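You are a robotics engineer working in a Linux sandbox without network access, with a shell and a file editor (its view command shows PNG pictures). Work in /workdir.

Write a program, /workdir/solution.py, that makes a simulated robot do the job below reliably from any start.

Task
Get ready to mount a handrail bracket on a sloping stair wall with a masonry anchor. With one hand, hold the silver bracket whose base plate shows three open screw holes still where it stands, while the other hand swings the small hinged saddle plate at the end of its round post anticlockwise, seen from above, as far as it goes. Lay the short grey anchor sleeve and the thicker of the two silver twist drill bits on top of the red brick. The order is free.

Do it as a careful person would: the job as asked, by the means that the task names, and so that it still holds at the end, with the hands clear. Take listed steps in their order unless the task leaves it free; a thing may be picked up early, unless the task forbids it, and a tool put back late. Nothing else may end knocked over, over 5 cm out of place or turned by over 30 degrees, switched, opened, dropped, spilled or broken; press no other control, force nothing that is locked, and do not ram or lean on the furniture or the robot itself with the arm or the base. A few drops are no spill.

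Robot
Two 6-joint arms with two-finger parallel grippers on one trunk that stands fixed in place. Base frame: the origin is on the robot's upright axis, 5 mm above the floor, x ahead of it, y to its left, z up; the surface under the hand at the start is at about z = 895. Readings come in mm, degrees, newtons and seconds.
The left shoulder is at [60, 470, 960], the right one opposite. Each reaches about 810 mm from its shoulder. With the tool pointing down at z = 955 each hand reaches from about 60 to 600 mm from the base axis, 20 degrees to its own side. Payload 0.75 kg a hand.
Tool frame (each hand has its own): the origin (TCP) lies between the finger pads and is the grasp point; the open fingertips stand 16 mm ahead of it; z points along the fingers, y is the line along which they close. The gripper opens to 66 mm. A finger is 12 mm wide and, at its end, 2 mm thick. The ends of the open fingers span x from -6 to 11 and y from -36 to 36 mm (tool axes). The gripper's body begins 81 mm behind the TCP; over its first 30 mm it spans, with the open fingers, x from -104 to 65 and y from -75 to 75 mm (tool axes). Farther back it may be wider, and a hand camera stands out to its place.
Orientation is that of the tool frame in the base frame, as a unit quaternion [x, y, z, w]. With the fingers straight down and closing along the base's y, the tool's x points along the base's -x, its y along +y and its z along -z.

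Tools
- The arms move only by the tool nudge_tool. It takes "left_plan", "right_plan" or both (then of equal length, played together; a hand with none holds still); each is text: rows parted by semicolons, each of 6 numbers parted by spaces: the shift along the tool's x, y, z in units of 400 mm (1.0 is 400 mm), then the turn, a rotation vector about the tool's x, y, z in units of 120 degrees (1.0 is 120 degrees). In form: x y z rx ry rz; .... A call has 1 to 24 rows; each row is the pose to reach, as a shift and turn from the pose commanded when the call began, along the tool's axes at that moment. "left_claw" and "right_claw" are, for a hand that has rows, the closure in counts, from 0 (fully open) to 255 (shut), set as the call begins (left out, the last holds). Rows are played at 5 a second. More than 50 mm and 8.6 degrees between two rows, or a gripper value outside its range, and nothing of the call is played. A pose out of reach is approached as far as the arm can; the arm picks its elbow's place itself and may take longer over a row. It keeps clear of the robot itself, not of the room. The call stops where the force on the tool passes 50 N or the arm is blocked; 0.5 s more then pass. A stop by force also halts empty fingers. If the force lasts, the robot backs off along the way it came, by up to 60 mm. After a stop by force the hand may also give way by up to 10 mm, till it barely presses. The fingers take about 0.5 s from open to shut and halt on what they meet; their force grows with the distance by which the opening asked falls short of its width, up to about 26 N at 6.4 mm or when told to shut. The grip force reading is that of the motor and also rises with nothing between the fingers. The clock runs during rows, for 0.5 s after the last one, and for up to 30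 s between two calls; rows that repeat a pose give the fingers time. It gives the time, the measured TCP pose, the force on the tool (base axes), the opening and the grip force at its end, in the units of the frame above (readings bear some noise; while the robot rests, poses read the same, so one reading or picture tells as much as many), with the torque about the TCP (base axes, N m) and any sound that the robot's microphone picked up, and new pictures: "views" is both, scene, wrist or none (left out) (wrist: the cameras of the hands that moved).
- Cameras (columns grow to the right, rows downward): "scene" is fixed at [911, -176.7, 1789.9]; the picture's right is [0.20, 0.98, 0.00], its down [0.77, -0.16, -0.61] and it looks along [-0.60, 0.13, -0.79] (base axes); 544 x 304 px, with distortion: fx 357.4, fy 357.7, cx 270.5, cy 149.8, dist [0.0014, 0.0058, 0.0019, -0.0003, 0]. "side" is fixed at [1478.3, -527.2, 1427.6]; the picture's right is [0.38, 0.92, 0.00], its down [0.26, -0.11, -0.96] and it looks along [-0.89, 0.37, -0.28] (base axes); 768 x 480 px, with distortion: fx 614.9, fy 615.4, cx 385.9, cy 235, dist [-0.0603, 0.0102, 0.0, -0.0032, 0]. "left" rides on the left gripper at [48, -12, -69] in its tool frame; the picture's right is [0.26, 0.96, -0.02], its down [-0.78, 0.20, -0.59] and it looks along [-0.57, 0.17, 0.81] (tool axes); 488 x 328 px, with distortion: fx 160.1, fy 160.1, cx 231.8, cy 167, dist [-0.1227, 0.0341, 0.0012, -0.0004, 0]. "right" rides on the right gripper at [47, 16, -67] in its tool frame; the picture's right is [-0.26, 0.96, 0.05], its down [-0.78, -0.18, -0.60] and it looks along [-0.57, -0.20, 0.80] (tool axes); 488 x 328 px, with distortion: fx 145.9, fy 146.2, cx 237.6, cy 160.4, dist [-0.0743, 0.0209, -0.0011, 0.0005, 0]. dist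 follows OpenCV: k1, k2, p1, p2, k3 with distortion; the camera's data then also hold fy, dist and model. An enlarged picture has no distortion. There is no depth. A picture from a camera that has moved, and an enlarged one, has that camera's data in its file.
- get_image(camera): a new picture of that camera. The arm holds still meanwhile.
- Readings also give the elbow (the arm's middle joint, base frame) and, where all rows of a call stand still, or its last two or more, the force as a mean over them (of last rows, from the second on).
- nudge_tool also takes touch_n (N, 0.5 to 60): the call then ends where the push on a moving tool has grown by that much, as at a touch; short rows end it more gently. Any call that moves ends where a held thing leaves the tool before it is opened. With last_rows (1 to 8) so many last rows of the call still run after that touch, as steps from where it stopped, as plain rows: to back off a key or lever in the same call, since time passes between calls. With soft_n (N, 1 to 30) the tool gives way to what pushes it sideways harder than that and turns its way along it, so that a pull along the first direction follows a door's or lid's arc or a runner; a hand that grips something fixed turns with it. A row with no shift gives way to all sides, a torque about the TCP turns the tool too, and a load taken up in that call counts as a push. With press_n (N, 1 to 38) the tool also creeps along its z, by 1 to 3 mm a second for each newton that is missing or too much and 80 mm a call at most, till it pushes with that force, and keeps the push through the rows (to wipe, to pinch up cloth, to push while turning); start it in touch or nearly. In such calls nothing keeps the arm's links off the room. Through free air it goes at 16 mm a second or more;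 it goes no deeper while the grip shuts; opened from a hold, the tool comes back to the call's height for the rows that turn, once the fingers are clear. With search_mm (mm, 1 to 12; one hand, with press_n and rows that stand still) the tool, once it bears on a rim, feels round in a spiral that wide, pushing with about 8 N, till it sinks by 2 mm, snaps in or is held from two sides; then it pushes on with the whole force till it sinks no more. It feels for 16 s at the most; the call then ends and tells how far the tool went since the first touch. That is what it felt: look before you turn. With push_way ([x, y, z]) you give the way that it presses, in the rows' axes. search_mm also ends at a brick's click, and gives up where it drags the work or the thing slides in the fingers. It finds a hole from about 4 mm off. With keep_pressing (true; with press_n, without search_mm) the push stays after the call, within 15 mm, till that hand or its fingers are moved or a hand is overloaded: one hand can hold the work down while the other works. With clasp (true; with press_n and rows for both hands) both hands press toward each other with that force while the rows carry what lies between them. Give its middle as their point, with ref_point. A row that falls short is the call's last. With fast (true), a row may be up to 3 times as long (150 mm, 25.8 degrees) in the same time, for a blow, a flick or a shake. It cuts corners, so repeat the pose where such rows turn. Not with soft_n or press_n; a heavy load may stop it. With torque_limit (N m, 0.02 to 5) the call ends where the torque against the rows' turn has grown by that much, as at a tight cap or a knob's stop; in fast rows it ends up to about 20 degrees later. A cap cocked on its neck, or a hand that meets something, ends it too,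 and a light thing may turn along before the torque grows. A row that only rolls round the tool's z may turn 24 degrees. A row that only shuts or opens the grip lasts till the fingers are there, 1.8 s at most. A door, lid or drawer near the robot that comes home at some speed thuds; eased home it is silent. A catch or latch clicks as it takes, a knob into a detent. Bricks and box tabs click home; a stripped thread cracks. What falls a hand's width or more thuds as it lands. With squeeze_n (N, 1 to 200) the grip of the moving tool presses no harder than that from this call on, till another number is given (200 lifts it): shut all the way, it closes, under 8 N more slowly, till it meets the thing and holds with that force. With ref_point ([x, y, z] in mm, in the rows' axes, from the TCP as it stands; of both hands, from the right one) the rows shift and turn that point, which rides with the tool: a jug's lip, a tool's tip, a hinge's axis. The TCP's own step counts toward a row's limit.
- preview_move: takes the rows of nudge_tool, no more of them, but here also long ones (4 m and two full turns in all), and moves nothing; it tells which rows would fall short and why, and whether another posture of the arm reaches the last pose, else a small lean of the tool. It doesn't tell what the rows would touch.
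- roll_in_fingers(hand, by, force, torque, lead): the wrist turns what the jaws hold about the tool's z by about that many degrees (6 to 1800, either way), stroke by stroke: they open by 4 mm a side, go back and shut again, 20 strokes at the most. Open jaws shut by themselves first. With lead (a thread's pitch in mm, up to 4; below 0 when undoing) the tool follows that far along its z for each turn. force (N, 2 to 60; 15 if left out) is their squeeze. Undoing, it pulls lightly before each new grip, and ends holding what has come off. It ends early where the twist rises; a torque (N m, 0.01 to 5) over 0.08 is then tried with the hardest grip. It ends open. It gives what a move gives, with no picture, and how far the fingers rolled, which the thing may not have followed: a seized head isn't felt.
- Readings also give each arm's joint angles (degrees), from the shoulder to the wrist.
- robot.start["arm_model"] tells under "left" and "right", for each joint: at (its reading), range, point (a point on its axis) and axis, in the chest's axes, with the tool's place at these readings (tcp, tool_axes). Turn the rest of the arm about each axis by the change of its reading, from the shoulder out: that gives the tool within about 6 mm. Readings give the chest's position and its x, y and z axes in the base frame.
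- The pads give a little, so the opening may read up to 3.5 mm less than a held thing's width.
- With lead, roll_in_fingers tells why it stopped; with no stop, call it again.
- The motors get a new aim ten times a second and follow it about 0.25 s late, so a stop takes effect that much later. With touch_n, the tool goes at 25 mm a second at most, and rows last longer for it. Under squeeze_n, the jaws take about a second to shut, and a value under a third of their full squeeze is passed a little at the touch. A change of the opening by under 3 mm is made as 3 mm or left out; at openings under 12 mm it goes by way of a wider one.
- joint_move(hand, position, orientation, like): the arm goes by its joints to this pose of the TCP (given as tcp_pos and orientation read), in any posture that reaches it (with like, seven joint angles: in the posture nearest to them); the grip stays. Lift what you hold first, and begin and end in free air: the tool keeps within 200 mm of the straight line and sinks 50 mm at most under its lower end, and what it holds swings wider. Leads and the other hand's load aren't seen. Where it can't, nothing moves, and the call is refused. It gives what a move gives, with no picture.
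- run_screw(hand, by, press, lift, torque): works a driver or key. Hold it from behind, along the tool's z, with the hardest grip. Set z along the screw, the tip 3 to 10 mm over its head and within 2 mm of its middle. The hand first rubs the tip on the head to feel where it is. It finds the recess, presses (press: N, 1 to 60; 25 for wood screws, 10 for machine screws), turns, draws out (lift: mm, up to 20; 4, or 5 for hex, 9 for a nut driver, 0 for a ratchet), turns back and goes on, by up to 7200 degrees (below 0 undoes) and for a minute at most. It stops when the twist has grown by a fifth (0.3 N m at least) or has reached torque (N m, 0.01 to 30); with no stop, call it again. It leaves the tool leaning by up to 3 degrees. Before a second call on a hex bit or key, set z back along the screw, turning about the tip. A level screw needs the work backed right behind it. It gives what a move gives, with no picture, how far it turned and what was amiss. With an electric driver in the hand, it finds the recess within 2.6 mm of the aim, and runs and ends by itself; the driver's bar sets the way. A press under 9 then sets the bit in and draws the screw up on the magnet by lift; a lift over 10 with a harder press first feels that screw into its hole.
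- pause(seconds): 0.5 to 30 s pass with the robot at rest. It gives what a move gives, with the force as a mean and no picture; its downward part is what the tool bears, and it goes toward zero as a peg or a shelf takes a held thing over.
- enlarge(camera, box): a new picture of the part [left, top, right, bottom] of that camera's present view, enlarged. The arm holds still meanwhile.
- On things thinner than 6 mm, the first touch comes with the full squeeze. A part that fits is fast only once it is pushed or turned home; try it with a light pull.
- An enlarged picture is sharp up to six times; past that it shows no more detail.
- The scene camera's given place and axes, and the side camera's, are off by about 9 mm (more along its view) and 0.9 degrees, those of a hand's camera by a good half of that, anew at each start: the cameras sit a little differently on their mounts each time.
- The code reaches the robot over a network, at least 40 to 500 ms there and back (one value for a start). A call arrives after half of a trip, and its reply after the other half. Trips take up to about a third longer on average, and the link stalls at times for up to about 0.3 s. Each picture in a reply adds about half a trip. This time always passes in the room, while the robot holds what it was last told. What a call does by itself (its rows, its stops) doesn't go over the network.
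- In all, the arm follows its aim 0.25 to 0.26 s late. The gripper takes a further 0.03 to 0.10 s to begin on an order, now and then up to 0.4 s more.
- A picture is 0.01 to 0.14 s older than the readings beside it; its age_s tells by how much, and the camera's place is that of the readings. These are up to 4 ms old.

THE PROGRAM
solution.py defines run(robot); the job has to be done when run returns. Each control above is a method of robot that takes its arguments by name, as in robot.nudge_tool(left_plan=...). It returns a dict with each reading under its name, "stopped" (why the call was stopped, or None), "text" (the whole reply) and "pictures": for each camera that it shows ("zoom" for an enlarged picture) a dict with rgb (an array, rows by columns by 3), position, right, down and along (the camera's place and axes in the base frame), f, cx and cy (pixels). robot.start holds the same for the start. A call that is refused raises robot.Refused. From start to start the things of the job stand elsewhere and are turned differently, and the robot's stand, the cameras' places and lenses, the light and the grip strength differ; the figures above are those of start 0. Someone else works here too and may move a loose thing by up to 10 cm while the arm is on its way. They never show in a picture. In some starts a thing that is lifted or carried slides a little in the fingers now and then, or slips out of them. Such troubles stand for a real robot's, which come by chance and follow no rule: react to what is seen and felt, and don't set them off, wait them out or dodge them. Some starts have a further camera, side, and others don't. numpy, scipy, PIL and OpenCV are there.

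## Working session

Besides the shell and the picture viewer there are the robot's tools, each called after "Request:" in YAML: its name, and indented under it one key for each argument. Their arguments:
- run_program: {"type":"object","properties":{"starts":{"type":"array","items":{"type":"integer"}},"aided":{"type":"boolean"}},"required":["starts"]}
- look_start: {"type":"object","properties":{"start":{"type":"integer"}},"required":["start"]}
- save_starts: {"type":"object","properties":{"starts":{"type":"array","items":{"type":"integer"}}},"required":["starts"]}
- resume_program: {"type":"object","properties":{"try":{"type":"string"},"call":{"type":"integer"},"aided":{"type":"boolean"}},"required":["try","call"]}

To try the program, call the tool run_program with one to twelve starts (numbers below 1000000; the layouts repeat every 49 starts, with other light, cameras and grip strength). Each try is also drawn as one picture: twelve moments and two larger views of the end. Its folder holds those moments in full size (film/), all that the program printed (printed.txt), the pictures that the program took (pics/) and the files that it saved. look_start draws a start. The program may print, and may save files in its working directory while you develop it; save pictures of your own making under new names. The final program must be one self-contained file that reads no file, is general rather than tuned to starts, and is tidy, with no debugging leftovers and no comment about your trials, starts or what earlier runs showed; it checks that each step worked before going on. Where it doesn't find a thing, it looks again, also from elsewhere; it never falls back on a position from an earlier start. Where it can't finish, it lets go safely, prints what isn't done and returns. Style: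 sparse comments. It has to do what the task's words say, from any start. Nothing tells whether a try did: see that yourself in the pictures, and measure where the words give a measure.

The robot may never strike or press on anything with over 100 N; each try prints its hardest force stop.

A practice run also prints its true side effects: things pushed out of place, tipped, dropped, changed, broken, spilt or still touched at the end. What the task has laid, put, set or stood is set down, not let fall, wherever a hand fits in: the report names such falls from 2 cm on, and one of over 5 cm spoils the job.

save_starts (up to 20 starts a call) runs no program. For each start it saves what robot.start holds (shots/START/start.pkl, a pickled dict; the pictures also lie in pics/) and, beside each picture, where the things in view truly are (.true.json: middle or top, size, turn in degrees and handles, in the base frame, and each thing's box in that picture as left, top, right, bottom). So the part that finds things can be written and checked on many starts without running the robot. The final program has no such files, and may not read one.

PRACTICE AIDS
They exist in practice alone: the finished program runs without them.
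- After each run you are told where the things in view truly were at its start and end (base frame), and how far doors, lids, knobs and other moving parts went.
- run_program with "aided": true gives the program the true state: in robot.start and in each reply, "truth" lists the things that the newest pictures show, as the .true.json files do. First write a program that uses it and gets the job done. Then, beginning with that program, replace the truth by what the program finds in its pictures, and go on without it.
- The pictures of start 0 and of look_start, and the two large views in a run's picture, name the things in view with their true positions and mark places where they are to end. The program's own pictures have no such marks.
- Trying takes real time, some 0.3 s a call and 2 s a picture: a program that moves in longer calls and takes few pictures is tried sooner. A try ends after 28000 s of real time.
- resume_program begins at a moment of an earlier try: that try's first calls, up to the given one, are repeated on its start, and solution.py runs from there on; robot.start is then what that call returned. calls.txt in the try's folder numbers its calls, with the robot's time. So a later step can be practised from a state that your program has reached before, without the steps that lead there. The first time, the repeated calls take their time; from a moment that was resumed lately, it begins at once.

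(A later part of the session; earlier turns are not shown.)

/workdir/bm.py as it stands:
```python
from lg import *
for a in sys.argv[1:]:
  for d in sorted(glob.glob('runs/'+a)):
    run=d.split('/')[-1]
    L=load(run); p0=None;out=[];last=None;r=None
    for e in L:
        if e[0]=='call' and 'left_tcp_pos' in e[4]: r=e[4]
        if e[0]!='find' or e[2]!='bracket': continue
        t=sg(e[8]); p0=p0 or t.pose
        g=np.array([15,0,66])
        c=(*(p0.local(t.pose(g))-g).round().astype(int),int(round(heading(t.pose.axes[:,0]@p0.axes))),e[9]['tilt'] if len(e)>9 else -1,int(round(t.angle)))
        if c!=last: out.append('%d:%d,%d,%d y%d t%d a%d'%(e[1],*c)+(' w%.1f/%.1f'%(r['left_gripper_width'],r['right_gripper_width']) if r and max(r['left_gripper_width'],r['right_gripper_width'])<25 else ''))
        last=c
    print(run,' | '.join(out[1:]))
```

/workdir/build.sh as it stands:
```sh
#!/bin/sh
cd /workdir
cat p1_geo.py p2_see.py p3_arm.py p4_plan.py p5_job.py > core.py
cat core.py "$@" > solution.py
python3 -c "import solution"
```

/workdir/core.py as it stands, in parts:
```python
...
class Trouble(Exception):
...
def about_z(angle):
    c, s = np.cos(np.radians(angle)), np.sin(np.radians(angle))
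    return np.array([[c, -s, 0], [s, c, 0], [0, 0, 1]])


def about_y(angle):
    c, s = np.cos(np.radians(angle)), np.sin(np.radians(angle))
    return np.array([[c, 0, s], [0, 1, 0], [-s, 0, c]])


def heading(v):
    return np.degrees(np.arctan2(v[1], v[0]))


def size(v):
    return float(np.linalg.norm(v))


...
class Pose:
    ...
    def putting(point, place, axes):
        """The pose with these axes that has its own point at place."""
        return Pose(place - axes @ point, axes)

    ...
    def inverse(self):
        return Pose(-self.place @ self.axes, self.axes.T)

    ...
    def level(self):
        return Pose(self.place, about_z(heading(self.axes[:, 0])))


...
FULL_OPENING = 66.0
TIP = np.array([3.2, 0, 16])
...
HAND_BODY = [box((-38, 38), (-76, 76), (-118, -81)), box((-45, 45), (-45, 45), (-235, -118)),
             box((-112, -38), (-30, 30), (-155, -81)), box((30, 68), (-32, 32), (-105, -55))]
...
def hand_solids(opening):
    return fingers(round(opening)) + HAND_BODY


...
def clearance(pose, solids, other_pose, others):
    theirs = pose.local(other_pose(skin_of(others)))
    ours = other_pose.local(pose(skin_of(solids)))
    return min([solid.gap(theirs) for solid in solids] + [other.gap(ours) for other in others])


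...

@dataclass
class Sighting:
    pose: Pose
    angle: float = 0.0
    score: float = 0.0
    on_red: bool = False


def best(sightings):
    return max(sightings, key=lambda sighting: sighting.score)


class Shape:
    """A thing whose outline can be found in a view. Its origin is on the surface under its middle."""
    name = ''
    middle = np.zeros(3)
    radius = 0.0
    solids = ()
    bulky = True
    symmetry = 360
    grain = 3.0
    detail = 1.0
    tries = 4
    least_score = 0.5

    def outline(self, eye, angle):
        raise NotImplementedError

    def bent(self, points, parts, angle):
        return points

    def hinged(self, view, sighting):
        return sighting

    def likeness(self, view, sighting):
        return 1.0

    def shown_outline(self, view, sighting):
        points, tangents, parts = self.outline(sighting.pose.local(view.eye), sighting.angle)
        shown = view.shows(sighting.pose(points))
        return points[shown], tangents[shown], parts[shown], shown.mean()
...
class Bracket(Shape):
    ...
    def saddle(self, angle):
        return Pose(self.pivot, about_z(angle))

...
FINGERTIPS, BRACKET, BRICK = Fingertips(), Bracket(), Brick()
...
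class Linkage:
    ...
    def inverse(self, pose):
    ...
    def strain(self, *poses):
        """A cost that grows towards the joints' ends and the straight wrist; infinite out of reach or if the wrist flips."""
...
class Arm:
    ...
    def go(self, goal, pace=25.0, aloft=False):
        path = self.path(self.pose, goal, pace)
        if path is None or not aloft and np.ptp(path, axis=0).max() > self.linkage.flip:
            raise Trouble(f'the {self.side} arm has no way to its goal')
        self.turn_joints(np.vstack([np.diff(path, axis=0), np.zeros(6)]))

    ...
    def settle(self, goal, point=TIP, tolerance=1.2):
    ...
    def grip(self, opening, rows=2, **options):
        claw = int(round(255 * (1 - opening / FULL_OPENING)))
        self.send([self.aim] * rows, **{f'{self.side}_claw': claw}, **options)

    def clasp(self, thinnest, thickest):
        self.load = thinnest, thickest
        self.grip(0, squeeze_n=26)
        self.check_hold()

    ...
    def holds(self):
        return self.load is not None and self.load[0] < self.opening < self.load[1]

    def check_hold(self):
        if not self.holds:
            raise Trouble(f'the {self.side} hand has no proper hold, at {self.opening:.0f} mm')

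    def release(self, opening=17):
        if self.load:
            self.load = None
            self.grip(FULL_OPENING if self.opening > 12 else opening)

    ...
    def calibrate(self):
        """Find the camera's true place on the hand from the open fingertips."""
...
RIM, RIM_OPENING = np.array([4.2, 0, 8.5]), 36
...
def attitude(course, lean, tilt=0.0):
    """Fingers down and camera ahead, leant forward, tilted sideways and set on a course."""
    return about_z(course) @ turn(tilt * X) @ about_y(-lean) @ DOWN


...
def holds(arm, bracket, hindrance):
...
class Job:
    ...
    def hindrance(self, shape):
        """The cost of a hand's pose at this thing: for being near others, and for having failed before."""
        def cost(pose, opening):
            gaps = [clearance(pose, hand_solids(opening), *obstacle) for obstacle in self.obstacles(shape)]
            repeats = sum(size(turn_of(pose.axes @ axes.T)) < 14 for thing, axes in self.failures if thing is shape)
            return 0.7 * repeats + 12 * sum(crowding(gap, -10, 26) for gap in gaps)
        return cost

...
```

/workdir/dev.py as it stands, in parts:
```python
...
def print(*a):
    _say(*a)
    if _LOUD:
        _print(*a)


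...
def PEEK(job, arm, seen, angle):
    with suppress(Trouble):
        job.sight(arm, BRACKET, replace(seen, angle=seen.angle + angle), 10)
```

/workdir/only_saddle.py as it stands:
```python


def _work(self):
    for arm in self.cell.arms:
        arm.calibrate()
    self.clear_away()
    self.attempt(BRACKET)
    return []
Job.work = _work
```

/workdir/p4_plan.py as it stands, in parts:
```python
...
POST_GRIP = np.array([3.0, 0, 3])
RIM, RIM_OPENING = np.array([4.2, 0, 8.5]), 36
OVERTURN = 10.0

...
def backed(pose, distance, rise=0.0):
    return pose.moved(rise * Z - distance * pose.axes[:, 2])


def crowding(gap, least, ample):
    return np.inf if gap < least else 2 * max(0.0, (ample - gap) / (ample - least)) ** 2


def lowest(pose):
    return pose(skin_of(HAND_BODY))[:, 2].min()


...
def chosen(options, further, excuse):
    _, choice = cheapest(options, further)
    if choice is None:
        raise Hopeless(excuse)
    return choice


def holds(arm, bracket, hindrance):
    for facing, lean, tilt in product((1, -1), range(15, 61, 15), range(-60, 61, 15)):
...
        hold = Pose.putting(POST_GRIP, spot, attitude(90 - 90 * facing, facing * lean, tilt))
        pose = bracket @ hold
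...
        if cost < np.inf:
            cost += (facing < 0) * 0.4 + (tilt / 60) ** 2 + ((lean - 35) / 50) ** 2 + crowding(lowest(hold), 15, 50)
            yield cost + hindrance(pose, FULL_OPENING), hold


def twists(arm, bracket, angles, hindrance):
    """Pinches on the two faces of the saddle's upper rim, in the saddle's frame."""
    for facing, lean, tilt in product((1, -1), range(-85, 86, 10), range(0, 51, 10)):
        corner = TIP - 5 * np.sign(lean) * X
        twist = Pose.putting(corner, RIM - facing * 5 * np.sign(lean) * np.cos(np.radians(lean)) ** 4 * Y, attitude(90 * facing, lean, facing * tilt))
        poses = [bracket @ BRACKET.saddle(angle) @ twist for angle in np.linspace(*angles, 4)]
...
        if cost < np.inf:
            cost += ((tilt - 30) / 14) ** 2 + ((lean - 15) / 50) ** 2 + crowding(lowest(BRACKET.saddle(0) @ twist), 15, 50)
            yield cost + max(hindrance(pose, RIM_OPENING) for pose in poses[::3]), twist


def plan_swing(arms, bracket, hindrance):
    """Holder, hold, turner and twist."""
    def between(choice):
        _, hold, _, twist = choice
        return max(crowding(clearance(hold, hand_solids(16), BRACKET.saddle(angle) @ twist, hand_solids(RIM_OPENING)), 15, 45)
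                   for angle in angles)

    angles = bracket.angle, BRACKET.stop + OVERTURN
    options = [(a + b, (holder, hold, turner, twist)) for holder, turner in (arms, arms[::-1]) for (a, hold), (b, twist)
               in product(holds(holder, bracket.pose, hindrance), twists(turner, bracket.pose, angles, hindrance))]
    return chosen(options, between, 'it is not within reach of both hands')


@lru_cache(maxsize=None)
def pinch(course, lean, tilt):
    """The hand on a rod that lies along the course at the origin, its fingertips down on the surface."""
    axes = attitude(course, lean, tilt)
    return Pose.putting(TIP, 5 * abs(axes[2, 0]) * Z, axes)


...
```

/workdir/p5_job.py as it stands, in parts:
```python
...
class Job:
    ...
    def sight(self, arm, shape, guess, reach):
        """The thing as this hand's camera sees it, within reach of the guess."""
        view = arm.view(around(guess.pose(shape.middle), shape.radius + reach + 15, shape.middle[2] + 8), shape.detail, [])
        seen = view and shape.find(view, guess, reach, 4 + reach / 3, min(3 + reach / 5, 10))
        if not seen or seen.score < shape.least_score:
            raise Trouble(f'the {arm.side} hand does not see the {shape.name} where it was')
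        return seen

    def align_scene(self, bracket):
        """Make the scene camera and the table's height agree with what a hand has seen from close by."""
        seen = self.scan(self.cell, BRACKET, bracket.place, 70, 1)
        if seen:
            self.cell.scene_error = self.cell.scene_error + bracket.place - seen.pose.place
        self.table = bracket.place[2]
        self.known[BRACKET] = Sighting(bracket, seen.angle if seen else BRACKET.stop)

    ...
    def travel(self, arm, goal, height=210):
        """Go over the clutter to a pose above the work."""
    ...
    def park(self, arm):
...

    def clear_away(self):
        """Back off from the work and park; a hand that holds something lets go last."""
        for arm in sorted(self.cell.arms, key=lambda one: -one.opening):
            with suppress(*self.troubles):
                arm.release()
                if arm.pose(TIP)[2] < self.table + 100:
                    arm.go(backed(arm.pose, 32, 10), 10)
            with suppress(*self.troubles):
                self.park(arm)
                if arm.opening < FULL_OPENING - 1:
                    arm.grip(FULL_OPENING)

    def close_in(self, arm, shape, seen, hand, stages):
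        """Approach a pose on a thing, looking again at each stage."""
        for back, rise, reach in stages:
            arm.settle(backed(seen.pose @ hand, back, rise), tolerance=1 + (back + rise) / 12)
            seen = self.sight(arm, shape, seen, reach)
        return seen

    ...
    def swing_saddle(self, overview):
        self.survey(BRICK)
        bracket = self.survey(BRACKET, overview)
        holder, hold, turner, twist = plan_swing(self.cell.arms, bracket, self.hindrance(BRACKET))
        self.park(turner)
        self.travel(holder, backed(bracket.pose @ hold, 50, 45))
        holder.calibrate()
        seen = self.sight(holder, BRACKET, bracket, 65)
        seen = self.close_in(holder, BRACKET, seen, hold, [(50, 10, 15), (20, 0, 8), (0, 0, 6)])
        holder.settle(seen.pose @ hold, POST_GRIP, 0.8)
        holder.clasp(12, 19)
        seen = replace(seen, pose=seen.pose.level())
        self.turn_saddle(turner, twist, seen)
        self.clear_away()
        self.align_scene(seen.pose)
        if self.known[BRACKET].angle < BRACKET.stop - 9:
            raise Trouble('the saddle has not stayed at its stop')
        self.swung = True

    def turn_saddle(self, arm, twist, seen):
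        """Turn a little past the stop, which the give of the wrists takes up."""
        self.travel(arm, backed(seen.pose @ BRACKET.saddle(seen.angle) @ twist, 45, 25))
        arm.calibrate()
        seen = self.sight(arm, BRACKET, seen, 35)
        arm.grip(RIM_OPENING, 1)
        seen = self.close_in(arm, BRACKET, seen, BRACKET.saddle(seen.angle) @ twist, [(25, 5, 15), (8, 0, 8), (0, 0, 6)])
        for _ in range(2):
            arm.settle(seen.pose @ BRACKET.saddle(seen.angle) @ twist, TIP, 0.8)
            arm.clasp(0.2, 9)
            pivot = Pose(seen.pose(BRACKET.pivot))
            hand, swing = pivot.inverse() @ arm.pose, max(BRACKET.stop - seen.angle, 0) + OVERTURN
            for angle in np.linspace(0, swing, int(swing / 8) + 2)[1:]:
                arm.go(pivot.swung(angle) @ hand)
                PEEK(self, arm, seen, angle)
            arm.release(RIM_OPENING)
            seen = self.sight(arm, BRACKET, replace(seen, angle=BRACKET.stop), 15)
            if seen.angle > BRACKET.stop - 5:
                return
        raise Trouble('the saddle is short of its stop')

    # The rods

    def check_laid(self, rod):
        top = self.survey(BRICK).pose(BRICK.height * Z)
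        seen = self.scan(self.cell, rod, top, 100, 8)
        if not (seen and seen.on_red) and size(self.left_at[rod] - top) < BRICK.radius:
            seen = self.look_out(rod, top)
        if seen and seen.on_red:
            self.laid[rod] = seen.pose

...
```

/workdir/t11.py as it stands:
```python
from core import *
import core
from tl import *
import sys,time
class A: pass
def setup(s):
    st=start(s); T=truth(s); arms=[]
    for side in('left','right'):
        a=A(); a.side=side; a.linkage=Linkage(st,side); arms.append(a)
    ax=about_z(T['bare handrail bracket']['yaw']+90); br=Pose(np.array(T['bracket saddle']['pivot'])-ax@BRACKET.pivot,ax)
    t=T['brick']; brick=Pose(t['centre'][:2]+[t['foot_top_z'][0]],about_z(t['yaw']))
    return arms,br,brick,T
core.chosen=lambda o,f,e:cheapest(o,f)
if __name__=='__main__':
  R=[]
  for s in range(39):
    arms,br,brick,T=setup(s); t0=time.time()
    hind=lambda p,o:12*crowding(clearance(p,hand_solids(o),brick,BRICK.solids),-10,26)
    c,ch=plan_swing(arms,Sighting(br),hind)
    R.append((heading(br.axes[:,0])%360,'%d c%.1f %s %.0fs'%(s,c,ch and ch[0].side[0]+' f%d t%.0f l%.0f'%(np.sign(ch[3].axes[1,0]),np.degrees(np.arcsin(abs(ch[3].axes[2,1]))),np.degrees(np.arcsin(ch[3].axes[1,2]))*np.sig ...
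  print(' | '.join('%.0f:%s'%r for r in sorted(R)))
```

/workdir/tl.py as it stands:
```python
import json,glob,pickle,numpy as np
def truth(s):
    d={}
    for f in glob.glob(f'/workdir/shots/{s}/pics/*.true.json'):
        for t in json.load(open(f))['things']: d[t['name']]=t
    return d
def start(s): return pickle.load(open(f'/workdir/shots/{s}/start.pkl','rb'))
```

```bash
cd /workdir; cat > t12.py <<'E'
from t11 import *
np.set_printoptions(precision=0,suppress=True,linewidth=200)
for s in map(int,sys.argv[1:]):
    arms,br,brick,T=setup(s); K=arms[1].linkage; p=br(BRACKET.pivot)
    print(s,'h%.0f'%(heading(br.axes[:,0])%360),p,'dist %.0f dir %.0f'%(size((p-K.shoulder)[:2]),heading(K.shoulder-p)%360),K.hand.__round__(),K.low,K.high, 'holds',[len(list(holds(a,br,lambda *a:0))) for a in arms])
    for lean,tilt in product((-35,-50,-65,-80),(10,30)):
        tw=Pose.putting(TIP,RIM,attitude(-90,lean,-tilt))
        print('  ',lean,tilt,*[(lambda q:None if q is None else q[2:])(K.inverse(br@BRACKET.saddle(a)@tw)) for a in(0,25,50)])
E
python3 t12.py 36 11 34
```

```text
36 h311 [422. 157. 961.] dist 724 dir 240 200 [-175. -104.   34. -175. -105. -175.] [175.  70. 178. 175. 126. 175.] holds [58, 0]
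   -35 10 None None None
   -35 30 None None None
   -50 10 [ 45. -16.  39.  34.] [ 41.  22.  43. -16.] None
   -50 30 [55. 11. 26. 24.] [ 36.  42.  49. -17.] None
   -65 10 [ 63. -60.  20.  77.] [ 63.  55.  17. -49.] [ 38.  61.  50. -62.]
   -65 30 [ 68. -70.   7. 105.] [ 61.  73.  26. -49.] None
   -80 10 [  71. -119.   27.  137.] [  74.  144.   20. -138.] [ 55.  93.  44. -94.]
   -80 30 [  73. -131.   25.  167.] [  73.  136.   23. -111.] [ 50.  92.  48. -72.]
11 h333 [433. 154. 966.] dist 727 dir 239 200 [-175. -104.   34. -175. -105. -175.] [175.  70. 178. 175. 126. 175.] holds [58, 3]
   -35 10 None None None
   -35 30 None None None
   -50 10 [ 39.  18.  43. -11.] None None
   -50 30 [ 36.  40.  48. -14.] None None
   -65 10 [ 62.  47.  15. -40.] [ 39.  60.  48. -60.] None
   -65 30 [ 61.  71.  23. -46.] None None
   -80 10 [  73.  151.   17. -143.] [ 56.  94.  42. -94.] None
   -80 30 [  73.  141.   21. -115.] [ 51.  93.  46. -72.] None
34 h318 [420. 104. 959.] dist 677 dir 238 200 [-175. -104.   34. -175. -105. -175.] [175.  70. 178. 175. 126. 175.] holds [54, 6]
   -35 10 [44.  4. 56. 11.] None None
   -35 30 [51. 30. 51.  1.] None None
   -50 10 [68. -3. 26. 16.] [ 60.  38.  41. -38.] None
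   -50 30 [ 72.  40.  24. -10.] [ 53.  53.  53. -35.] None
   -65 10 [ 82. -85.   6.  99.] [ 76.  78.  26. -78.] [ 51.  67.  58. -76.]
   -65 30 [  85.  135.    7. -105.] [ 73.  82.  37. -65.] [ 36.  68.  70. -53.]
   -80 10 [  90. -154.   26.  168.] [  86.  129.   32. -127.] [ 63.  92.  56. -99.]
   -80 30 [  90. -166.   27. -161.] [  84.  124.   36. -104.] [ 59.  91.  60. -77.]
```

```bash
cd /workdir && python3 - <<'E'
s=open('p4_plan.py').read()
a=s.index("def holds("); b=s.index("@lru_cache(maxsize=None)\ndef pinch")
s=s[:a]+'''def holds(arm, bracket, hindrance):
    """Grips on the post, far enough ahead of the upright that no fingertip pries at it."""
    for facing, lean, tilt in product((1, -1), range(0, 61, 15), range(-70, 71, 10)):
        spot = BRACKET.pivot * Z + (11 + 10 / np.cos(np.radians(lean))) * X
        hold = Pose.putting(POST_GRIP, spot, attitude(90 - 90 * facing, facing * lean, tilt))
        pose = bracket @ hold
        cost = 3 * arm.linkage.strain(backed(pose, 50, 35), pose)
        if cost < np.inf:
            cost += (facing < 0) * 0.4 + (tilt / 45) ** 2 + ((lean - 40) / 50) ** 2 + crowding(lowest(hold), 15, 50)
            yield cost + hindrance(pose, FULL_OPENING), hold


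def twists(arm, bracket, angles, hindrance):
    """Pinches on the two faces of the saddle's upper rim, in the saddle's frame."""
    for facing, lean, tilt in product((1, -1), range(-75, 76, 10), range(10, 41, 10)):
        axes = attitude(90 * facing, lean, facing * tilt)
        twist = Pose.putting(TIP, RIM + 5 * abs(axes[1, 2]) * about_y(35)[:, 2], axes)
        poses = [bracket @ BRACKET.saddle(angle) @ twist for angle in np.linspace(*angles, 5)]
        cost = 3 * arm.linkage.strain(backed(poses[0], 45, 25), *poses, backed(poses[-1], 32, 10))
        if cost < np.inf:
            cost += ((tilt - 27) / 16) ** 2 + ((lean - 15) / 55) ** 2 + crowding(lowest(BRACKET.saddle(0) @ twist), 15, 50)
            yield cost + max(hindrance(pose, RIM_OPENING) for pose in poses[::4]), twist


def plan_swing(arms, bracket, hindrance):
    """Holder, hold, turner and twist."""
    def between(choice):
        _, hold, _, twist = choice
        cost = 0
        for pose in (BRACKET.saddle(angle) @ twist for angle in angles):
            cost += crowding(clearance(hold, HAND_BODY, pose, HAND_BODY), 15, 45)
            cost += crowding(clearance(hold, hand_solids(16), pose, hand_solids(RIM_OPENING)), 6, 16) if cost < np.inf else 0
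        return cost

    angles = bracket.angle, BRACKET.stop + OVERTURN
    options = [(a + b, (holder, hold, turner, twist)) for holder, turner in (arms, arms[::-1]) for (a, hold), (b, twist)
               in product(holds(holder, bracket.pose, hindrance), twists(turner, bracket.pose, angles, hindrance))]
    return chosen(options, between, 'it is not within reach of both hands')


'''+s[b:]
s=s.replace("np.array([4.2, 0, 8.5]), 36","np.array([4.2, 0, 8.5]), 28")
open('p4_plan.py','w').write(s)
t=open('t11.py').read()
t=t.replace("ch[0].side[0]+' f","ch[0].side[0]+'%.0f/%.0f'%tuple(np.degrees(np.arcsin([ch[1].axes[2,1],ch[1].axes[0,2]])))+' f").replace(" %.0fs'","'").replace(",time.time()-t0)))","+(' %.0fs'%(time.time()-t0))*(time.time()-t0>1))))")
open('t11.py','w').write(t)
E
./build.sh dev.py only_saddle.py;  OMP_NUM_THREADS=1 python3 t11.py
```

```text
202:23 c1.7 l-20/45 f1 t40 l-5 | 206:16 c2.5 l-50/30 f-1 t30 l25 | 209:19 c1.4 l-10/45 f-1 t40 l-5 | 210:9 c2.2 l-40/30 f1 t40 l-5 | 222:32 c1.9 l-40/45 f1 t30 l15 | 227:18 c1.6 l-30/45 f1 t30 l15 | 228:21 c1.0 l0/45 f1 t30 l35 | 230:30 c1.1 l0/45 f-1 t40 l-15 | 231:5 c1.0 l0/45 f-1 t30 l-15 | 236:27 c1.5 l-10/45 f-1 t30 l-15 | 238:7 c1.0 l0/45 f-1 t30 l-15 | 243:20 c1.0 l0/45 f-1 t30 l-15 | 243:37 c1.1 l0/45 f-1 t40 l-15 | 250:2 c1.0 l0/45 f-1 t30 l-15 | 260:31 c1.1 l0/45 f-1 t40 l-15 | 260:6 c1.5 l-20/45 f-1 t40 l-5 | 262:0 c1.0 l0/45 f-1 t30 l-15 | 265:13 c1.1 l0/45 f-1 t30 l-25 | 267:12 c1.1 l0/45 f-1 t30 l-25 | 267:25 c1.0 l0/45 f-1 t30 l-15 | 273:26 c1.1 l0/45 f-1 t30 l-25 | 273:8 c1.0 l0/45 f-1 t30 l-15 | 274:10 c1.0 l0/45 f-1 t30 l-15 | 275:17 c1.5 l0/45 f-1 t30 l-35 | 276:14 c1.1 l0/45 f-1 t30 l-25 | 276:22 c1.1 l0/45 f-1 t30 l-25 | 281:15 c1.1 l0/45 f-1 t30 l-25 | 282:28 c1.2 l10/45 f-1 t30 l-25 | 285:4 c1.2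 l10/45 f-1 t30 l-25 | 295:29 c1.8 l20/45 f-1 t30 l-35 | 301:3 c2.8 l40/30 f-1 t20 l-45 | 306:1 c2.5 l50/30 f-1 t20 l-35 | 311:36 cinf None | 318:34 cinf None | 322:33 cinf None | 324:38 cinf None | 326:35 c11.8 r-70/15 f1 t10 l-45 | 333:11 c7.7 r-60/15 f1 t30 l-65 | 333:24 c7.6 l20/30 f-1 t10 l-65
```

```bash
cd /workdir && cat > t13.py <<'E'
from t11 import *
np.set_printoptions(precision=0,suppress=True,linewidth=200)
for s in map(int,sys.argv[1:]):
    arms,br,brick,T=setup(s); K=arms[1].linkage; p=br(BRACKET.pivot)
    hind=lambda p,o:12*crowding(clearance(p,hand_solids(o),brick,BRICK.solids),-10,26)
    print(s,'h%.0f'%(heading(br.axes[:,0])%360),p,'dist %.0f dir %.0f'%(size((p-K.shoulder)[:2]),heading(K.shoulder-p)%360),'holds',[np.round(sorted(c for c,_ in holds(a,br,hind))[:2],1).tolist() for a in arms],'twists',[np.round(sorted(c for c,_ in twists(a,br,(0,50),hind))[:2],1).tolist() for a in arms],'from25',[np.round(sorted(c for c,_ in twists(a,br,(25,50),hind))[:2],1).tolist() for a in arms])
    for tilt in(40,50,60,70):
        print('  ',tilt,*[(lambda q:None if q is None else q[2:])(K.inverse(br@Pose.putting(POST_GRIP,np.array([22,0,66]),attitude(90-90*f,f*lean,f*tilt)))) for f,lean in product((1,),(-15,0,15,30))])
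E
python3 t13.py 36 34 33 35 11 24
```

```text
36 h311 [422. 157. 961.] dist 724 dir 240 holds [[0.2, 0.2], [5.1, 6.0]] twists [[], []] from25 [[1.0, 1.3], [7.8, inf]]
   40 None None None None
   50 [ 34.  -4.  39. -72.] None None None
   60 [ 51. -17.  20. -62.] [ 38. -43.  38. -39.] None None
   70 [ 60. -75.   8.  -7.] [ 50. -71.  29. -10.] None None
34 h318 [420. 104. 959.] dist 677 dir 238 holds [[0.4, 0.4], [1.9, 2.1]] twists [[21.5, inf], []] from25 [[0.5, 1.3], [3.8, 4.9]]
   40 [ 50.  11.  44. -89.] [ 44. -14.  51. -69.] None None
   50 [ 64.  14.  26. -95.] [ 60. -25.  33. -57.] [ 49. -43.  49. -42.] None
   60 [  74.   29.    9. -113.] [ 71. -52.  20. -30.] [ 61. -63.  40. -20.] [ 42. -64.  60. -23.]
   70 [ 80. 157.   9. 117.] [  78. -105.   18.   22.] [ 68. -86.  37.   5.] [ 51. -79.  57.  -4.]
33 h322 [415.  86. 965.] dist 660 dir 237 holds [[0.2, 0.2], [1.4, 1.5]] twists [[5.7, 9.9], []] from25 [[0.5, 1.2], [3.6, 4.5]]
   40 [ 58.  17.  43. -98.] [ 56. -10.  45. -74.] [ 48. -31.  56. -58.] None
   50 [  71.   25.   26. -109.] [ 69. -20.  27. -65.] [ 62. -44.  42. -41.] [ 48. -55.  60. -35.]
   60 [  80.   56.   12. -143.] [ 79. -51.  14. -33.] [ 72. -67.  33. -17.] [ 59. -69.  53. -17.]
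   70 [ 86. 137.  13. 135.] [  85. -124.   14.   39.] [ 79. -95.  32.  13.] [ 66. -84.  51.   3.]
35 h326 [419. 112. 962.] dist 684 dir 238 holds [[0.1, 0.2], [1.5, 1.9]] twists [[3.6, 4.9], []] from25 [[0.3, 0.4], [7.7, inf]]
   40 [  46.   19.   49. -101.] [ 45.  -6.  49. -80.] [ 37. -27.  58. -65.] None
   50 [  62.   27.   31. -113.] [ 61. -12.  29. -75.] [ 55. -39.  41. -49.] [ 40. -52.  59. -42.]
   60 [  72.   53.   17. -141.] [ 72. -32.  13. -55.] [ 66. -62.  30. -25.] [ 53. -67.  50. -22.]
   70 [ 79. 116.  15. 154.] [  79. -128.   10.   41.] [ 73. -93.  28.   9.] [ 61. -83.  47.  -1.]
11 h333 [433. 154. 966.] dist 727 dir 239 holds [[0.1, 0.1], [2.9, 3.2]] twists [[1.5, 2.0], []] from25 [[0.3, 0.3], []]
   40 None None None None
   50 [  35.   28.   46. -114.] [ 40.   1.  39. -91.] [ 35. -27.  45. -67.] None
   60 [  52.   46.   29. -135.] [ 56.   2.  18. -92.] [ 52. -44.  28. -47.] [ 38. -58.  46. -36.]
   70 [  61.   82.   21. -174.] [  65.   41.    1. -131.] [ 61. -82.  20.  -7.] [ 49. -78.  40. -11.]
24 h333 [422.  28. 959.] dist 616 dir 234 holds [[0.0, 0.1], [0.5, 0.7]] twists [[5.2, 5.4], [6.2, inf]] from25 [[0.5, 0.5], [4.1, 4.4]]
   40 [  75.   34.   44. -127.] [  78.    7.   34. -101.] [ 78. -26.  36. -69.] [ 75. -49.  47. -47.]
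   50 [  84.   52.   32. -147.] [  88.   17.   18. -111.] [ 88. -43.  22. -49.] [ 83. -65.  39. -27.]
   60 None None [ 95. -91.  15.   1.] [ 90. -86.  35.  -1.]
   70 [ 98. 113.  31. 148.] [102. 157.  18. 110.] [ 101. -137.   22.   49.] [  95. -108.   38.   25.]
```

```bash
cd /workdir && python3 - <<'E'
s=open('p4_plan.py').read()
a=s.index("def twists("); b=s.index("@lru_cache(maxsize=None)\ndef pinch")
s=s[:a]+'''@dataclass
class Twist:
    """A pinch on the faces of the saddle's upper rim. Shutting the jaws brings the saddle round to the first angle."""
    pinch: Pose
    first: float

    def at(self, angle):
        return BRACKET.saddle(max(angle, self.first)) @ self.pinch

    def sweep(self, count):
        return [self.at(angle) for angle in np.linspace(self.first, BRACKET.stop + OVERTURN, count)]


def twists(arm, bracket, hindrance):
    for facing, lean, tilt, ahead in product((1, -1), range(-75, 76, 10), range(10, 41, 10), (0, 12, 24)):
        axes = attitude(90 * facing, lean, facing * tilt)
        twist = Twist(Pose.putting(TIP, RIM + 5 * abs(axes[1, 2]) * about_y(35)[:, 2], axes), bracket.angle + ahead)
        poses = [bracket.pose @ pose for pose in twist.sweep(5)]
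        cost = 3 * arm.linkage.strain(backed(poses[0], 45, 25), *poses, backed(poses[-1], 32, 10))
        if cost < np.inf and twist.first <= max(bracket.angle, BRACKET.stop):
            cost += ((tilt - 27) / 16) ** 2 + ((lean - 15) / 55) ** 2 + ahead / 24 + crowding(lowest(twist.at(0)), 15, 50)
            yield cost + max(hindrance(pose, RIM_OPENING) for pose in poses[::4]), twist


def plan_swing(arms, bracket, hindrance):
    """Holder, hold, turner and twist."""
    def between(choice):
        _, hold, _, twist = choice
        cost = 0
        for pose in twist.sweep(2):
            cost += crowding(clearance(hold, HAND_BODY, pose, HAND_BODY), 15, 45)
            cost += crowding(clearance(hold, hand_solids(16), pose, hand_solids(RIM_OPENING)), 6, 16) if cost < np.inf else 0
        return cost

    options = [(a + b, (holder, hold, turner, twist)) for holder, turner in (arms, arms[::-1]) for (a, hold), (b, twist)
               in product(holds(holder, bracket.pose, hindrance), twists(turner, bracket, hindrance))]
    return chosen(options, between, 'it is not within reach of both hands')


'''+s[b:]
open('p4_plan.py','w').write(s)
t=open('t11.py').read()
t=t.replace("ch[3].axes","ch[3].pinch.axes").replace("+' f%d t%.0f","+' +%d'%ch[3].first+' f%d t%.0f")
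open('t11.py','w').write(t)
E
./build.sh dev.py only_saddle.py;  OMP_NUM_THREADS=1 python3 t11.py
```

```text
202:23 c1.7 l-20/45 +0 f1 t40 l-5 | 206:16 c2.5 l-50/30 +0 f-1 t30 l25 | 209:19 c1.4 l-10/45 +0 f-1 t40 l-5 | 210:9 c2.2 l-40/30 +0 f1 t40 l-5 | 222:32 c1.9 l-40/45 +0 f1 t30 l15 | 227:18 c1.6 l-30/45 +0 f1 t30 l15 | 228:21 c1.0 l0/45 +12 f1 t30 l35 | 230:30 c1.1 l0/45 +0 f-1 t40 l-15 | 231:5 c1.0 l0/45 +0 f-1 t30 l-15 | 236:27 c1.5 l-10/45 +12 f-1 t30 l-15 | 238:7 c1.0 l0/45 +0 f-1 t30 l-15 | 243:20 c1.0 l0/45 +0 f-1 t30 l-15 | 243:37 c1.1 l0/45 +0 f-1 t40 l-15 | 250:2 c1.0 l0/45 +0 f-1 t30 l-15 | 260:31 c1.1 l0/45 +0 f-1 t40 l-15 | 260:6 c1.5 l-20/45 +0 f-1 t40 l-5 | 262:0 c1.0 l0/45 +0 f-1 t30 l-15 | 265:13 c1.1 l0/45 +0 f-1 t30 l-25 | 267:12 c1.1 l0/45 +0 f-1 t30 l-25 | 267:25 c1.0 l0/45 +0 f-1 t30 l-15 | 273:26 c1.1 l0/45 +0 f-1 t30 l-25 | 273:8 c1.0 l0/45 +0 f-1 t30 l-15 | 274:10 c1.0 l0/45 +0 f-1 t30 l-15 | 275:17 c1.5 l0/45 +0 f-1 t30 l-35 | 276:14 c1.1 l0/45 +0 f-1 t30 l-25 | 276:22 c1.1 l0/45 +0 f-1 t30 l-25 | 281:15 c1.1 l0/45 +0 f-1 t30 l-25 | 282:28 c1.2 l10/45 +0 f-1 t30 l-25 | 285:4 c1.2 l10/45 +0 f-1 t30 l-25 | 295:29 c1.8 l20/45 +0 f-1 t30 l-35 | 301:3 c2.3 l10/45 +24 f1 t30 l45 | 306:1 c2.1 l-30/45 +12 f1 t30 l45 | 311:36 c8.5 r-70/0 +24 f-1 t20 l45 | 318:34 c5.7 l30/30 +24 f-1 t10 l-65 | 322:33 c5.5 l-10/45 +24 f-1 t10 l-65 | 324:38 cinf None | 326:35 c4.5 r-60/15 +24 f-1 t30 l45 | 333:11 c4.8 r-60/15 +24 f-1 t30 l35 | 333:24 c5.0 r-60/30 +24 f-1 t30 l45
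```

```bash
cd /workdir && python3 - <<'E'
s=open('p5_job.py').read()
a=s.index("    def clear_away(self):"); b=s.index("    def close_in(")
s=s[:a]+'''    def withdraw(self, arm):
        """Let go, back off from the work and park."""
        with suppress(*self.troubles):
            arm.release()
            if arm.pose(TIP)[2] < self.table + 100:
                arm.go(backed(arm.pose, 32, 10), 10)
        with suppress(*self.troubles):
            self.park(arm)
            if arm.opening < FULL_OPENING - 1:
                arm.grip(FULL_OPENING)

    def clear_away(self):
        for arm in self.cell.arms:
            self.withdraw(arm)

'''+s[b:]
a=s.index("        seen = replace(seen, pose=seen.pose.level())\n        self.turn_saddle"); b=s.index("    # The rods")
s=s[:a]+'''        seen = replace(seen, pose=seen.pose.level())
        try:
            self.turn_saddle(holder, turner, twist, seen)
        finally:
            self.withdraw(turner)
        self.withdraw(holder)
        self.align_scene(seen.pose)
        if self.known[BRACKET].angle < BRACKET.stop - 12:
            raise Trouble('the saddle has not stayed at its stop')
        self.swung = True

    def turn_saddle(self, holder, turner, twist, seen):
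        """Turn past the stop by the give of pads and wrists, and by more if a stiff hinge lags."""
        self.travel(turner, backed(seen.pose @ twist.at(seen.angle), 45, 25))
        turner.calibrate()
        seen = self.sight(turner, BRACKET, seen, 35)
        turner.grip(RIM_OPENING + 12, 1)
        seen = self.close_in(turner, BRACKET, seen, twist.at(seen.angle), [(22, 8, 15)])
        turner.grip(RIM_OPENING, 1)
        seen = self.close_in(turner, BRACKET, seen, twist.at(seen.angle), [(6, 2, 8), (0, 0, 6)])
        overturn = OVERTURN
        for _ in range(3):
            if seen.angle < BRACKET.stop - 3.5:
                holder.check_hold()
                turner.settle(seen.pose @ twist.at(seen.angle), TIP, 0.8)
                turner.clasp(0.6, 10)
                hinge = seen.pose @ BRACKET.saddle(0)
                hand, swing = hinge.inverse() @ turner.pose, BRACKET.stop + overturn - max(seen.angle, twist.first)
                for angle in np.linspace(0, swing, int(swing / 10) + 2)[1:]:
                    turner.go(hinge @ Pose(axes=about_z(angle)) @ hand)
                PEEK(self, turner, seen, angle)
                turner.release(RIM_OPENING)
                seen = self.sight(turner, BRACKET, replace(seen, angle=BRACKET.stop), 15)
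                overturn += np.clip(BRACKET.stop - seen.angle, 0, 10)
        if seen.angle < BRACKET.stop - 3.5:
            raise Trouble('the saddle is short of its stop')

'''+s[b:]
open('p5_job.py','w').write(s)
E
sed -i 's/^OVERTURN = 10.0/OVERTURN = 11.0/' p4_plan.py; ./build.sh dev.py only_saddle.py
```

```text
(no output)
```

Request:
run_program:
  starts: [11,34,36,3]
  aided: true

```text
start 11: the program ran to its end; ended at 111 s after 71 calls; force stops 0; side effects: none; picture: runs/014_start11/film.png
truly, at the start (base frame, mm): bare handrail bracket middle [379.0, 182.0, 937.0], turned -117.0 degrees; bracket saddle middle [438.0, 152.0, 966.0], turned to 0.0 degrees (shut -40.0, open 40.0); lead anchor middle [527.0, 300.0, 905.0], turned -115.0 degrees; brick middle [674.0, 281.0, 933.0], turned 102.0 degrees; thick masonry bit middle [556.0, 274.0, 904.0], turned -31.0 degrees; drill speed slider middle [521.0, -364.0, 1144.0], slid to 0.0 (shut 0.0, open 12.0); hammer drill middle [526.0, -358.0, 1041.0], turned 140.0 degrees; drill direction switch middle [535.0, -347.0, 1081.0], slid to -0.0 (shut -5.0, open 5.0); pointed pan-head screw middle [521.0, 345.0, 905.0], turned 26.0 degrees; drill trigger middle [547.0, -332.0, 1063.0], slid to -0.0 (shut 0.0, open 8.0); drill mode collar middle [562.0, -314.0, 1110.0], turned to 45.0 degrees (shut 0.0, open 90.0); safety goggles middle [493.0, -548.0, 938.0], turned 106.0 degrees; drill chuck middle [583.0, -289.0, 1110.0], turned to 0.0 degrees (shut 0.0, open 150.0); battery pack middle [540.0, -341.0, 925.0], turned 140.0 degrees; pack release button middle [578.0, -296.0, 920.0], turned to -0.0 degrees (shut 0.0, open 12.0); machine screw middle [605.0, 117.0, 904.0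], turned 84.0 degrees
truly, at the end (base frame, mm): bare handrail bracket middle [372.0, 182.0, 937.0], turned -114.0 degrees; bracket saddle middle [433.0, 159.0, 966.0], turned to 40.0 degrees (shut -40.0, open 40.0); lead anchor middle [527.0, 300.0, 905.0], turned -115.0 degrees; brick middle [674.0, 281.0, 933.0], turned 102.0 degrees; thick masonry bit middle [556.0, 274.0, 904.0], turned -31.0 degrees; drill speed slider middle [521.0, -364.0, 1144.0], slid to 0.0 (shut 0.0, open 12.0); hammer drill middle [526.0, -358.0, 1041.0], turned 140.0 degrees; drill direction switch middle [535.0, -347.0, 1081.0], slid to -0.0 (shut -5.0, open 5.0); drill mode collar middle [562.0, -314.0, 1110.0], turned to 45.0 degrees (shut 0.0, open 90.0); drill trigger middle [547.0, -332.0, 1063.0], slid to -0.0 (shut 0.0, open 8.0); drill chuck middle [583.0, -289.0, 1110.0], turned to 0.0 degrees (shut 0.0, open 150.0); battery pack middle [540.0, -341.0, 925.0], turned 140.0 degrees; pointed pan-head screw middle [521.0, 345.0, 905.0], turned 26.0 degrees; safety goggles middle [493.0, -548.0, 938.0], turned 106.0 degrees; pack release button middle [578.0, -296.0, 920.0], turned to -0.0 degrees (shut 0.0, open 12.0)
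truly, parts that move: bracket saddle turns from -40 (shut) to 40 (open) degrees: 0 at the start, 0 to 40 on the way, 40 at the end; drill speed slider slides from 0 (shut) to 12 (open) mm: 0 at the start, 0 to 0 on the way, 0 at the end; drill direction switch slides from -5 (shut) to 5 (open) mm: -0 at the start, -0 to -0 on the way, -0 at the end; drill trigger slides from 0 (shut) to 8 (open) mm: -0 at the start, -0 to -0 on the way, -0 at the end; drill mode collar turns from 0 (shut) to 90 (open) degrees: 45 at the start, 45 to 45 on the way, 45 at the end; drill chuck turns from 0 (shut) to 150 (open) degrees: 0 at the start, 0 to 0 on the way, 0 at the end; pack release button turns from 0 (shut) to 12 (open) degrees: -0 at the start, -0 to -0 on the way, -0 at the end
bracket: a move fell short: stopped in row 3 (left hand): the held thing left the tool; the commanded pose is now the measured one

start 34: the program ran to its end; ended at 57 s after 31 calls; force stops 0; side effects: none; picture: runs/014_start34/film.png
truly, at the start (base frame, mm): bare handrail bracket middle [374.0, 144.0, 930.0], turned -132.0 degrees; bracket saddle middle [424.0, 100.0, 959.0], turned to -0.0 degrees (shut -40.0, open 40.0); lead anchor middle [468.0, 210.0, 898.0], turned -111.0 degrees; brick middle [610.0, 235.0, 925.0], turned -86.0 degrees; thick masonry bit middle [498.0, 186.0, 897.0], turned -27.0 degrees; pointed pan-head screw middle [459.0, 255.0, 897.0], turned 30.0 degrees; machine screw middle [553.0, 9.0, 897.0], turned 70.0 degrees; concrete screw middle [561.0, -94.0, 897.0], turned -66.0 degrees; concrete screw middle [563.0, -102.0, 897.0], turned -62.0 degrees; concrete screw middle [563.0, -112.0, 897.0], turned -58.0 degrees; machine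 screw middle [558.0, 33.0, 897.0], turned 88.0 degrees; thin masonry bit middle [575.0, -214.0, 895.0], turned -58.0 degrees; bracket cover plate middle [671.0, -77.0, 896.0], turned 11.0 degrees; drill speed slider middle [498.0, -434.0, 1136.0], slid to 0.0 (shut 0.0, open 12.0); hammer drill middle [505.0, -431.0, 1034.0], turned 112.0 degrees; drill direction switch middle [519.0, -426.0, 1073.0], slid to -0.0 (shut -5.0, open 5.0)
truly, at the end (base frame, mm): bare handrail bracket middle [374.0, 145.0, 930.0], turned -130.0 degrees; bracket saddle middle [425.0, 102.0, 959.0], turned to -0.0 degrees (shut -40.0, open 40.0); lead anchor middle [468.0, 210.0, 898.0], turned -111.0 degrees; brick middle [610.0, 235.0, 925.0], turned -86.0 degrees; thick masonry bit middle [498.0, 186.0, 897.0], turned -27.0 degrees; drill speed slider middle [498.0, -434.0, 1136.0], slid to 0.0 (shut 0.0, open 12.0); hammer drill middle [505.0, -431.0, 1034.0], turned 112.0 degrees; drill direction switch middle [519.0, -426.0, 1073.0], slid to -0.0 (shut -5.0, open 5.0); drill mode collar middle [558.0, -410.0, 1103.0], turned to 45.0 degrees (shut 0.0, open 90.0); drill trigger middle [536.0, -419.0, 1055.0], slid to -0.0 (shut 0.0, open 8.0); drill chuck middle [588.0, -397.0, 1103.0], turned to 0.0 degrees (shut 0.0, open 150.0); pointed pan-head screw middle [459.0, 255.0, 897.0], turned 30.0 degrees; battery pack middle [526.0, -423.0, 918.0], turned 112.0 degrees
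truly, parts that move: bracket saddle turns from -40 (shut) to 40 (open) degrees: -0 at the start, -0 to -0 on the way, -0 at the end; drill speed slider slides from 0 (shut) to 12 (open) mm: 0 at the start, 0 to 0 on the way, 0 at the end; drill direction switch slides from -5 (shut) to 5 (open) mm: -0 at the start, -0 to -0 on the way, -0 at the end; drill mode collar turns from 0 (shut) to 90 (open) degrees: 45 at the start, 45 to 45 on the way, 45 at the end; drill trigger slides from 0 (shut) to 8 (open) mm: -0 at the start, -0 to -0 on the way, -0 at the end; drill chuck turns from 0 (shut) to 150 (open) degrees: 0 at the start, 0 to 0 on the way, 0 at the end; pack release button turns from 0 (shut) to 12 (open) degrees: -0 at the start, -0 to -0 on the way, -0 at the end
bracket: the right hand does not see the bracket where it was

start 36: the program ran to its end; ended at 67 s after 34 calls; force stops 0; side effects: none; picture: runs/014_start36/film.png
truly, at the start (base frame, mm): bare handrail bracket middle [382.0, 203.0, 932.0], turned -139.0 degrees; bracket saddle middle [425.0, 153.0, 961.0], turned to -0.0 degrees (shut -40.0, open 40.0); lead anchor middle [497.0, 291.0, 899.0], turned -118.0 degrees; brick middle [657.0, 283.0, 927.0], turned 92.0 degrees; thick masonry bit middle [525.0, 264.0, 899.0], turned -34.0 degrees; drill speed slider middle [472.0, -352.0, 1138.0], slid to 0.0 (shut 0.0, open 12.0); hammer drill middle [479.0, -350.0, 1035.0], turned 108.0 degrees; drill direction switch middle [494.0, -345.0, 1075.0], slid to -0.0 (shut -5.0, open 5.0); drill trigger middle [511.0, -340.0, 1057.0], slid to -0.0 (shut 0.0, open 8.0); drill mode collar middle [534.0, -332.0, 1105.0], turned to 45.0 degrees (shut 0.0, open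 90.0); safety goggles middle [422.0, -553.0, 929.0], turned 103.0 degrees; drill chuck middle [565.0, -321.0, 1105.0], turned to 0.0 degrees (shut 0.0, open 150.0); pointed pan-head screw middle [494.0, 337.0, 899.0], turned 23.0 degrees; battery pack middle [501.0, -343.0, 920.0], turned 108.0 degrees; pack release button middle [556.0, -324.0, 914.0], turned to -0.0 degrees (shut 0.0, open 12.0); machine screw middle [566.0, 105.0, 899.0], turned 81.0 degrees
truly, at the end (base frame, mm): bare handrail bracket middle [382.0, 203.0, 932.0], turned -139.0 degrees; bracket saddle middle [426.0, 153.0, 961.0], turned to -0.0 degrees (shut -40.0, open 40.0); lead anchor middle [497.0, 291.0, 899.0], turned -118.0 degrees; brick middle [657.0, 283.0, 927.0], turned 92.0 degrees; thick masonry bit middle [525.0, 264.0, 899.0], turned -34.0 degrees; drill speed slider middle [472.0, -352.0, 1138.0], slid to 0.0 (shut 0.0, open 12.0); hammer drill middle [479.0, -350.0, 1035.0], turned 108.0 degrees; drill direction switch middle [494.0, -345.0, 1075.0], slid to -0.0 (shut -5.0, open 5.0); drill mode collar middle [534.0, -332.0, 1105.0], turned to 45.0 degrees (shut 0.0, open 90.0); drill trigger middle [511.0, -340.0, 1057.0], slid to -0.0 (shut 0.0, open 8.0); drill chuck middle [565.0, -321.0, 1105.0], turned to 0.0 degrees (shut 0.0, open 150.0); battery pack middle [501.0, -343.0, 920.0], turned 108.0 degrees; pointed pan-head screw middle [494.0, 337.0, 899.0], turned 23.0 degrees; safety goggles middle [422.0, -553.0, 929.0], turned 103.0 degrees; pack release button middle [556.0, -324.0, 914.0], turned to -0.0 degrees (shut 0.0, open 12.0)
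truly, parts that move: bracket saddle turns from -40 (shut) to 40 (open) degrees: -0 at the start, -0 to -0 on the way, -0 at the end; drill speed slider slides from 0 (shut) to 12 (open) mm: 0 at the start, 0 to 0 on the way, 0 at the end; drill direction switch slides from -5 (shut) to 5 (open) mm: -0 at the start, -0 to -0 on the way, -0 at the end; drill trigger slides from 0 (shut) to 8 (open) mm: -0 at the start, -0 to -0 on the way, -0 at the end; drill mode collar turns from 0 (shut) to 90 (open) degrees: 45 at the start, 45 to 45 on the way, 45 at the end; drill chuck turns from 0 (shut) to 150 (open) degrees: 0 at the start, 0 to 0 on the way, 0 at the end; pack release button turns from 0 (shut) to 12 (open) degrees: -0 at the start, -0 to -0 on the way, -0 at the end
bracket: the right arm has no way to its goal

start 3: the program ran to its end; ended at 88 s after 62 calls; force stops 0; side effects: none; picture: runs/014_start3/film.png
truly, at the start (base frame, mm): bare handrail bracket middle [413.0, 80.0, 943.0], turned -149.0 degrees; bracket saddle middle [448.0, 23.0, 972.0], turned to -0.0 degrees (shut -40.0, open 40.0); lead anchor middle [498.0, 195.0, 911.0], turned -118.0 degrees; brick middle [631.0, 176.0, 939.0], turned 102.0 degrees; thick masonry bit middle [526.0, 168.0, 910.0], turned -34.0 degrees; drill speed slider middle [474.0, -441.0, 1150.0], slid to 0.0 (shut 0.0, open 12.0); hammer drill middle [478.0, -434.0, 1047.0], turned 151.0 degrees; drill direction switch middle [485.0, -421.0, 1087.0], slid to -0.0 (shut -5.0, open 5.0); drill trigger middle [494.0, -405.0, 1069.0], slid to -0.0 (shut 0.0, open 8.0); drill mode collar middle [506.0, -384.0, 1116.0], turned to 45.0 degrees (shut 0.0, open 90.0); drill chuck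 middle [522.0, -355.0, 1116.0], turned to 0.0 degrees (shut 0.0, open 150.0); battery pack middle [489.0, -415.0, 931.0], turned 151.0 degrees; pointed pan-head screw middle [494.0, 241.0, 911.0], turned 24.0 degrees; safety goggles middle [428.0, -649.0, 942.0], turned 104.0 degrees; pack release button middle [517.0, -363.0, 926.0], turned to -0.0 degrees (shut 0.0, open 12.0); machine screw middle [567.0, 9.0, 910.0], turned 81.0 degrees
truly, at the end (base frame, mm): bare handrail bracket middle [413.0, 79.0, 943.0], turned -147.0 degrees; bracket saddle middle [451.0, 26.0, 972.0], turned to 40.0 degrees (shut -40.0, open 40.0); lead anchor middle [498.0, 195.0, 911.0], turned -118.0 degrees; brick middle [631.0, 176.0, 939.0], turned 102.0 degrees; thick masonry bit middle [526.0, 168.0, 910.0], turned -34.0 degrees; drill speed slider middle [474.0, -441.0, 1150.0], slid to 0.0 (shut 0.0, open 12.0); drill mode collar middle [506.0, -384.0, 1116.0], turned to 45.0 degrees (shut 0.0, open 90.0); drill direction switch middle [485.0, -421.0, 1087.0], slid to -0.0 (shut -5.0, open 5.0); hammer drill middle [478.0, -434.0, 1047.0], turned 151.0 degrees; drill chuck middle [522.0, -355.0, 1116.0], turned to 0.0 degrees (shut 0.0, open 150.0); drill trigger middle [494.0, -405.0, 1069.0], slid to -0.0 (shut 0.0, open 8.0); battery pack middle [489.0, -415.0, 931.0], turned 151.0 degrees; pack release button middle [517.0, -363.0, 926.0], turned to -0.0 degrees (shut 0.0, open 12.0); pointed pan-head screw middle [494.0, 241.0, 911.0], turned 24.0 degrees; thin masonry bit middle [556.0, -237.0, 909.0], turned -65.0 degrees
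truly, parts that move: bracket saddle turns from -40 (shut) to 40 (open) degrees: -0 at the start, -0 to 40 on the way, 40 at the end; drill speed slider slides from 0 (shut) to 12 (open) mm: 0 at the start, 0 to 0 on the way, 0 at the end; drill direction switch slides from -5 (shut) to 5 (open) mm: -0 at the start, -0 to -0 on the way, -0 at the end; drill trigger slides from 0 (shut) to 8 (open) mm: -0 at the start, -0 to -0 on the way, -0 at the end; drill mode collar turns from 0 (shut) to 90 (open) degrees: 45 at the start, 45 to 45 on the way, 45 at the end; drill chuck turns from 0 (shut) to 150 (open) degrees: 0 at the start, 0 to 0 on the way, 0 at the end; pack release button turns from 0 (shut) to 12 (open) degrees: -0 at the start, -0 to -0 on the way, -0 at the end
```

```bash
cd /workdir && python3 bm.py '014*'; cat > an.sh <<'E'
for d in runs/$1; do awk '$2=="bracket"{printf "%s %s %s|",$1,substr($3,3),$(NF-1)} /:/{printf "\n%s\n",$0}' $d/dev.txt | cut -c1-900; echo; done
E
sh an.sh '014*'
```

```text
014_start11 51:0,-2,-1 y2 t2 a40 w2.0/13.3
014_start3 29:0,0,1 y0 t0 a0 | 49:-1,0,0 y3 t1 a40 w14.8/1.9 | 51:-1,-1,1 y3 t1 a40 | 62:0,0,0 y2 t0 a40
014_start34 24:0,0,0 y2 t0 a0
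014_start36 
9 .71 a1/0|12 .65 a-1/0|14 .78 a-1/0|17 .78 a-0/0|23 .73 a1/0|31 .64 a0/-0|34 .64 a1/-0|37 .69 a1/-0|42 .70 a1/-0|51 .22 a36/40|53 .64 a33/40|
bracket: a move fell short: stopped in row 3 (left hand): the held thing left the tool; the commanded pose is now the measured one

9 .67 a-1/-0|13 .75 a1/-0|15 .83 a2/-0|18 .84 a2/-0|23 .83 a1/-0|29 .51 a-9/-0|32 .61 a-2/-0|36 .52 a-2/-0|39 .63 a0/-0|49 .62 a23/40|51 .68 a39/40|62 .55 a39/40|

9 .72 a1/-0|12 .77 a3/-0|14 .74 a3/-0|16 .67 a2/-0|19 .64 a-2/-0|24 .36 a-3/-0|
bracket: the right hand does not see the bracket where it was

9 .71 a4/-0|13 .78 a0/-0|15 .82 a0/-0|17 .82 a0/-0|20 .79 a1/-0|24 .53 a-19/-0|
bracket: the right arm has no way to its goal
```

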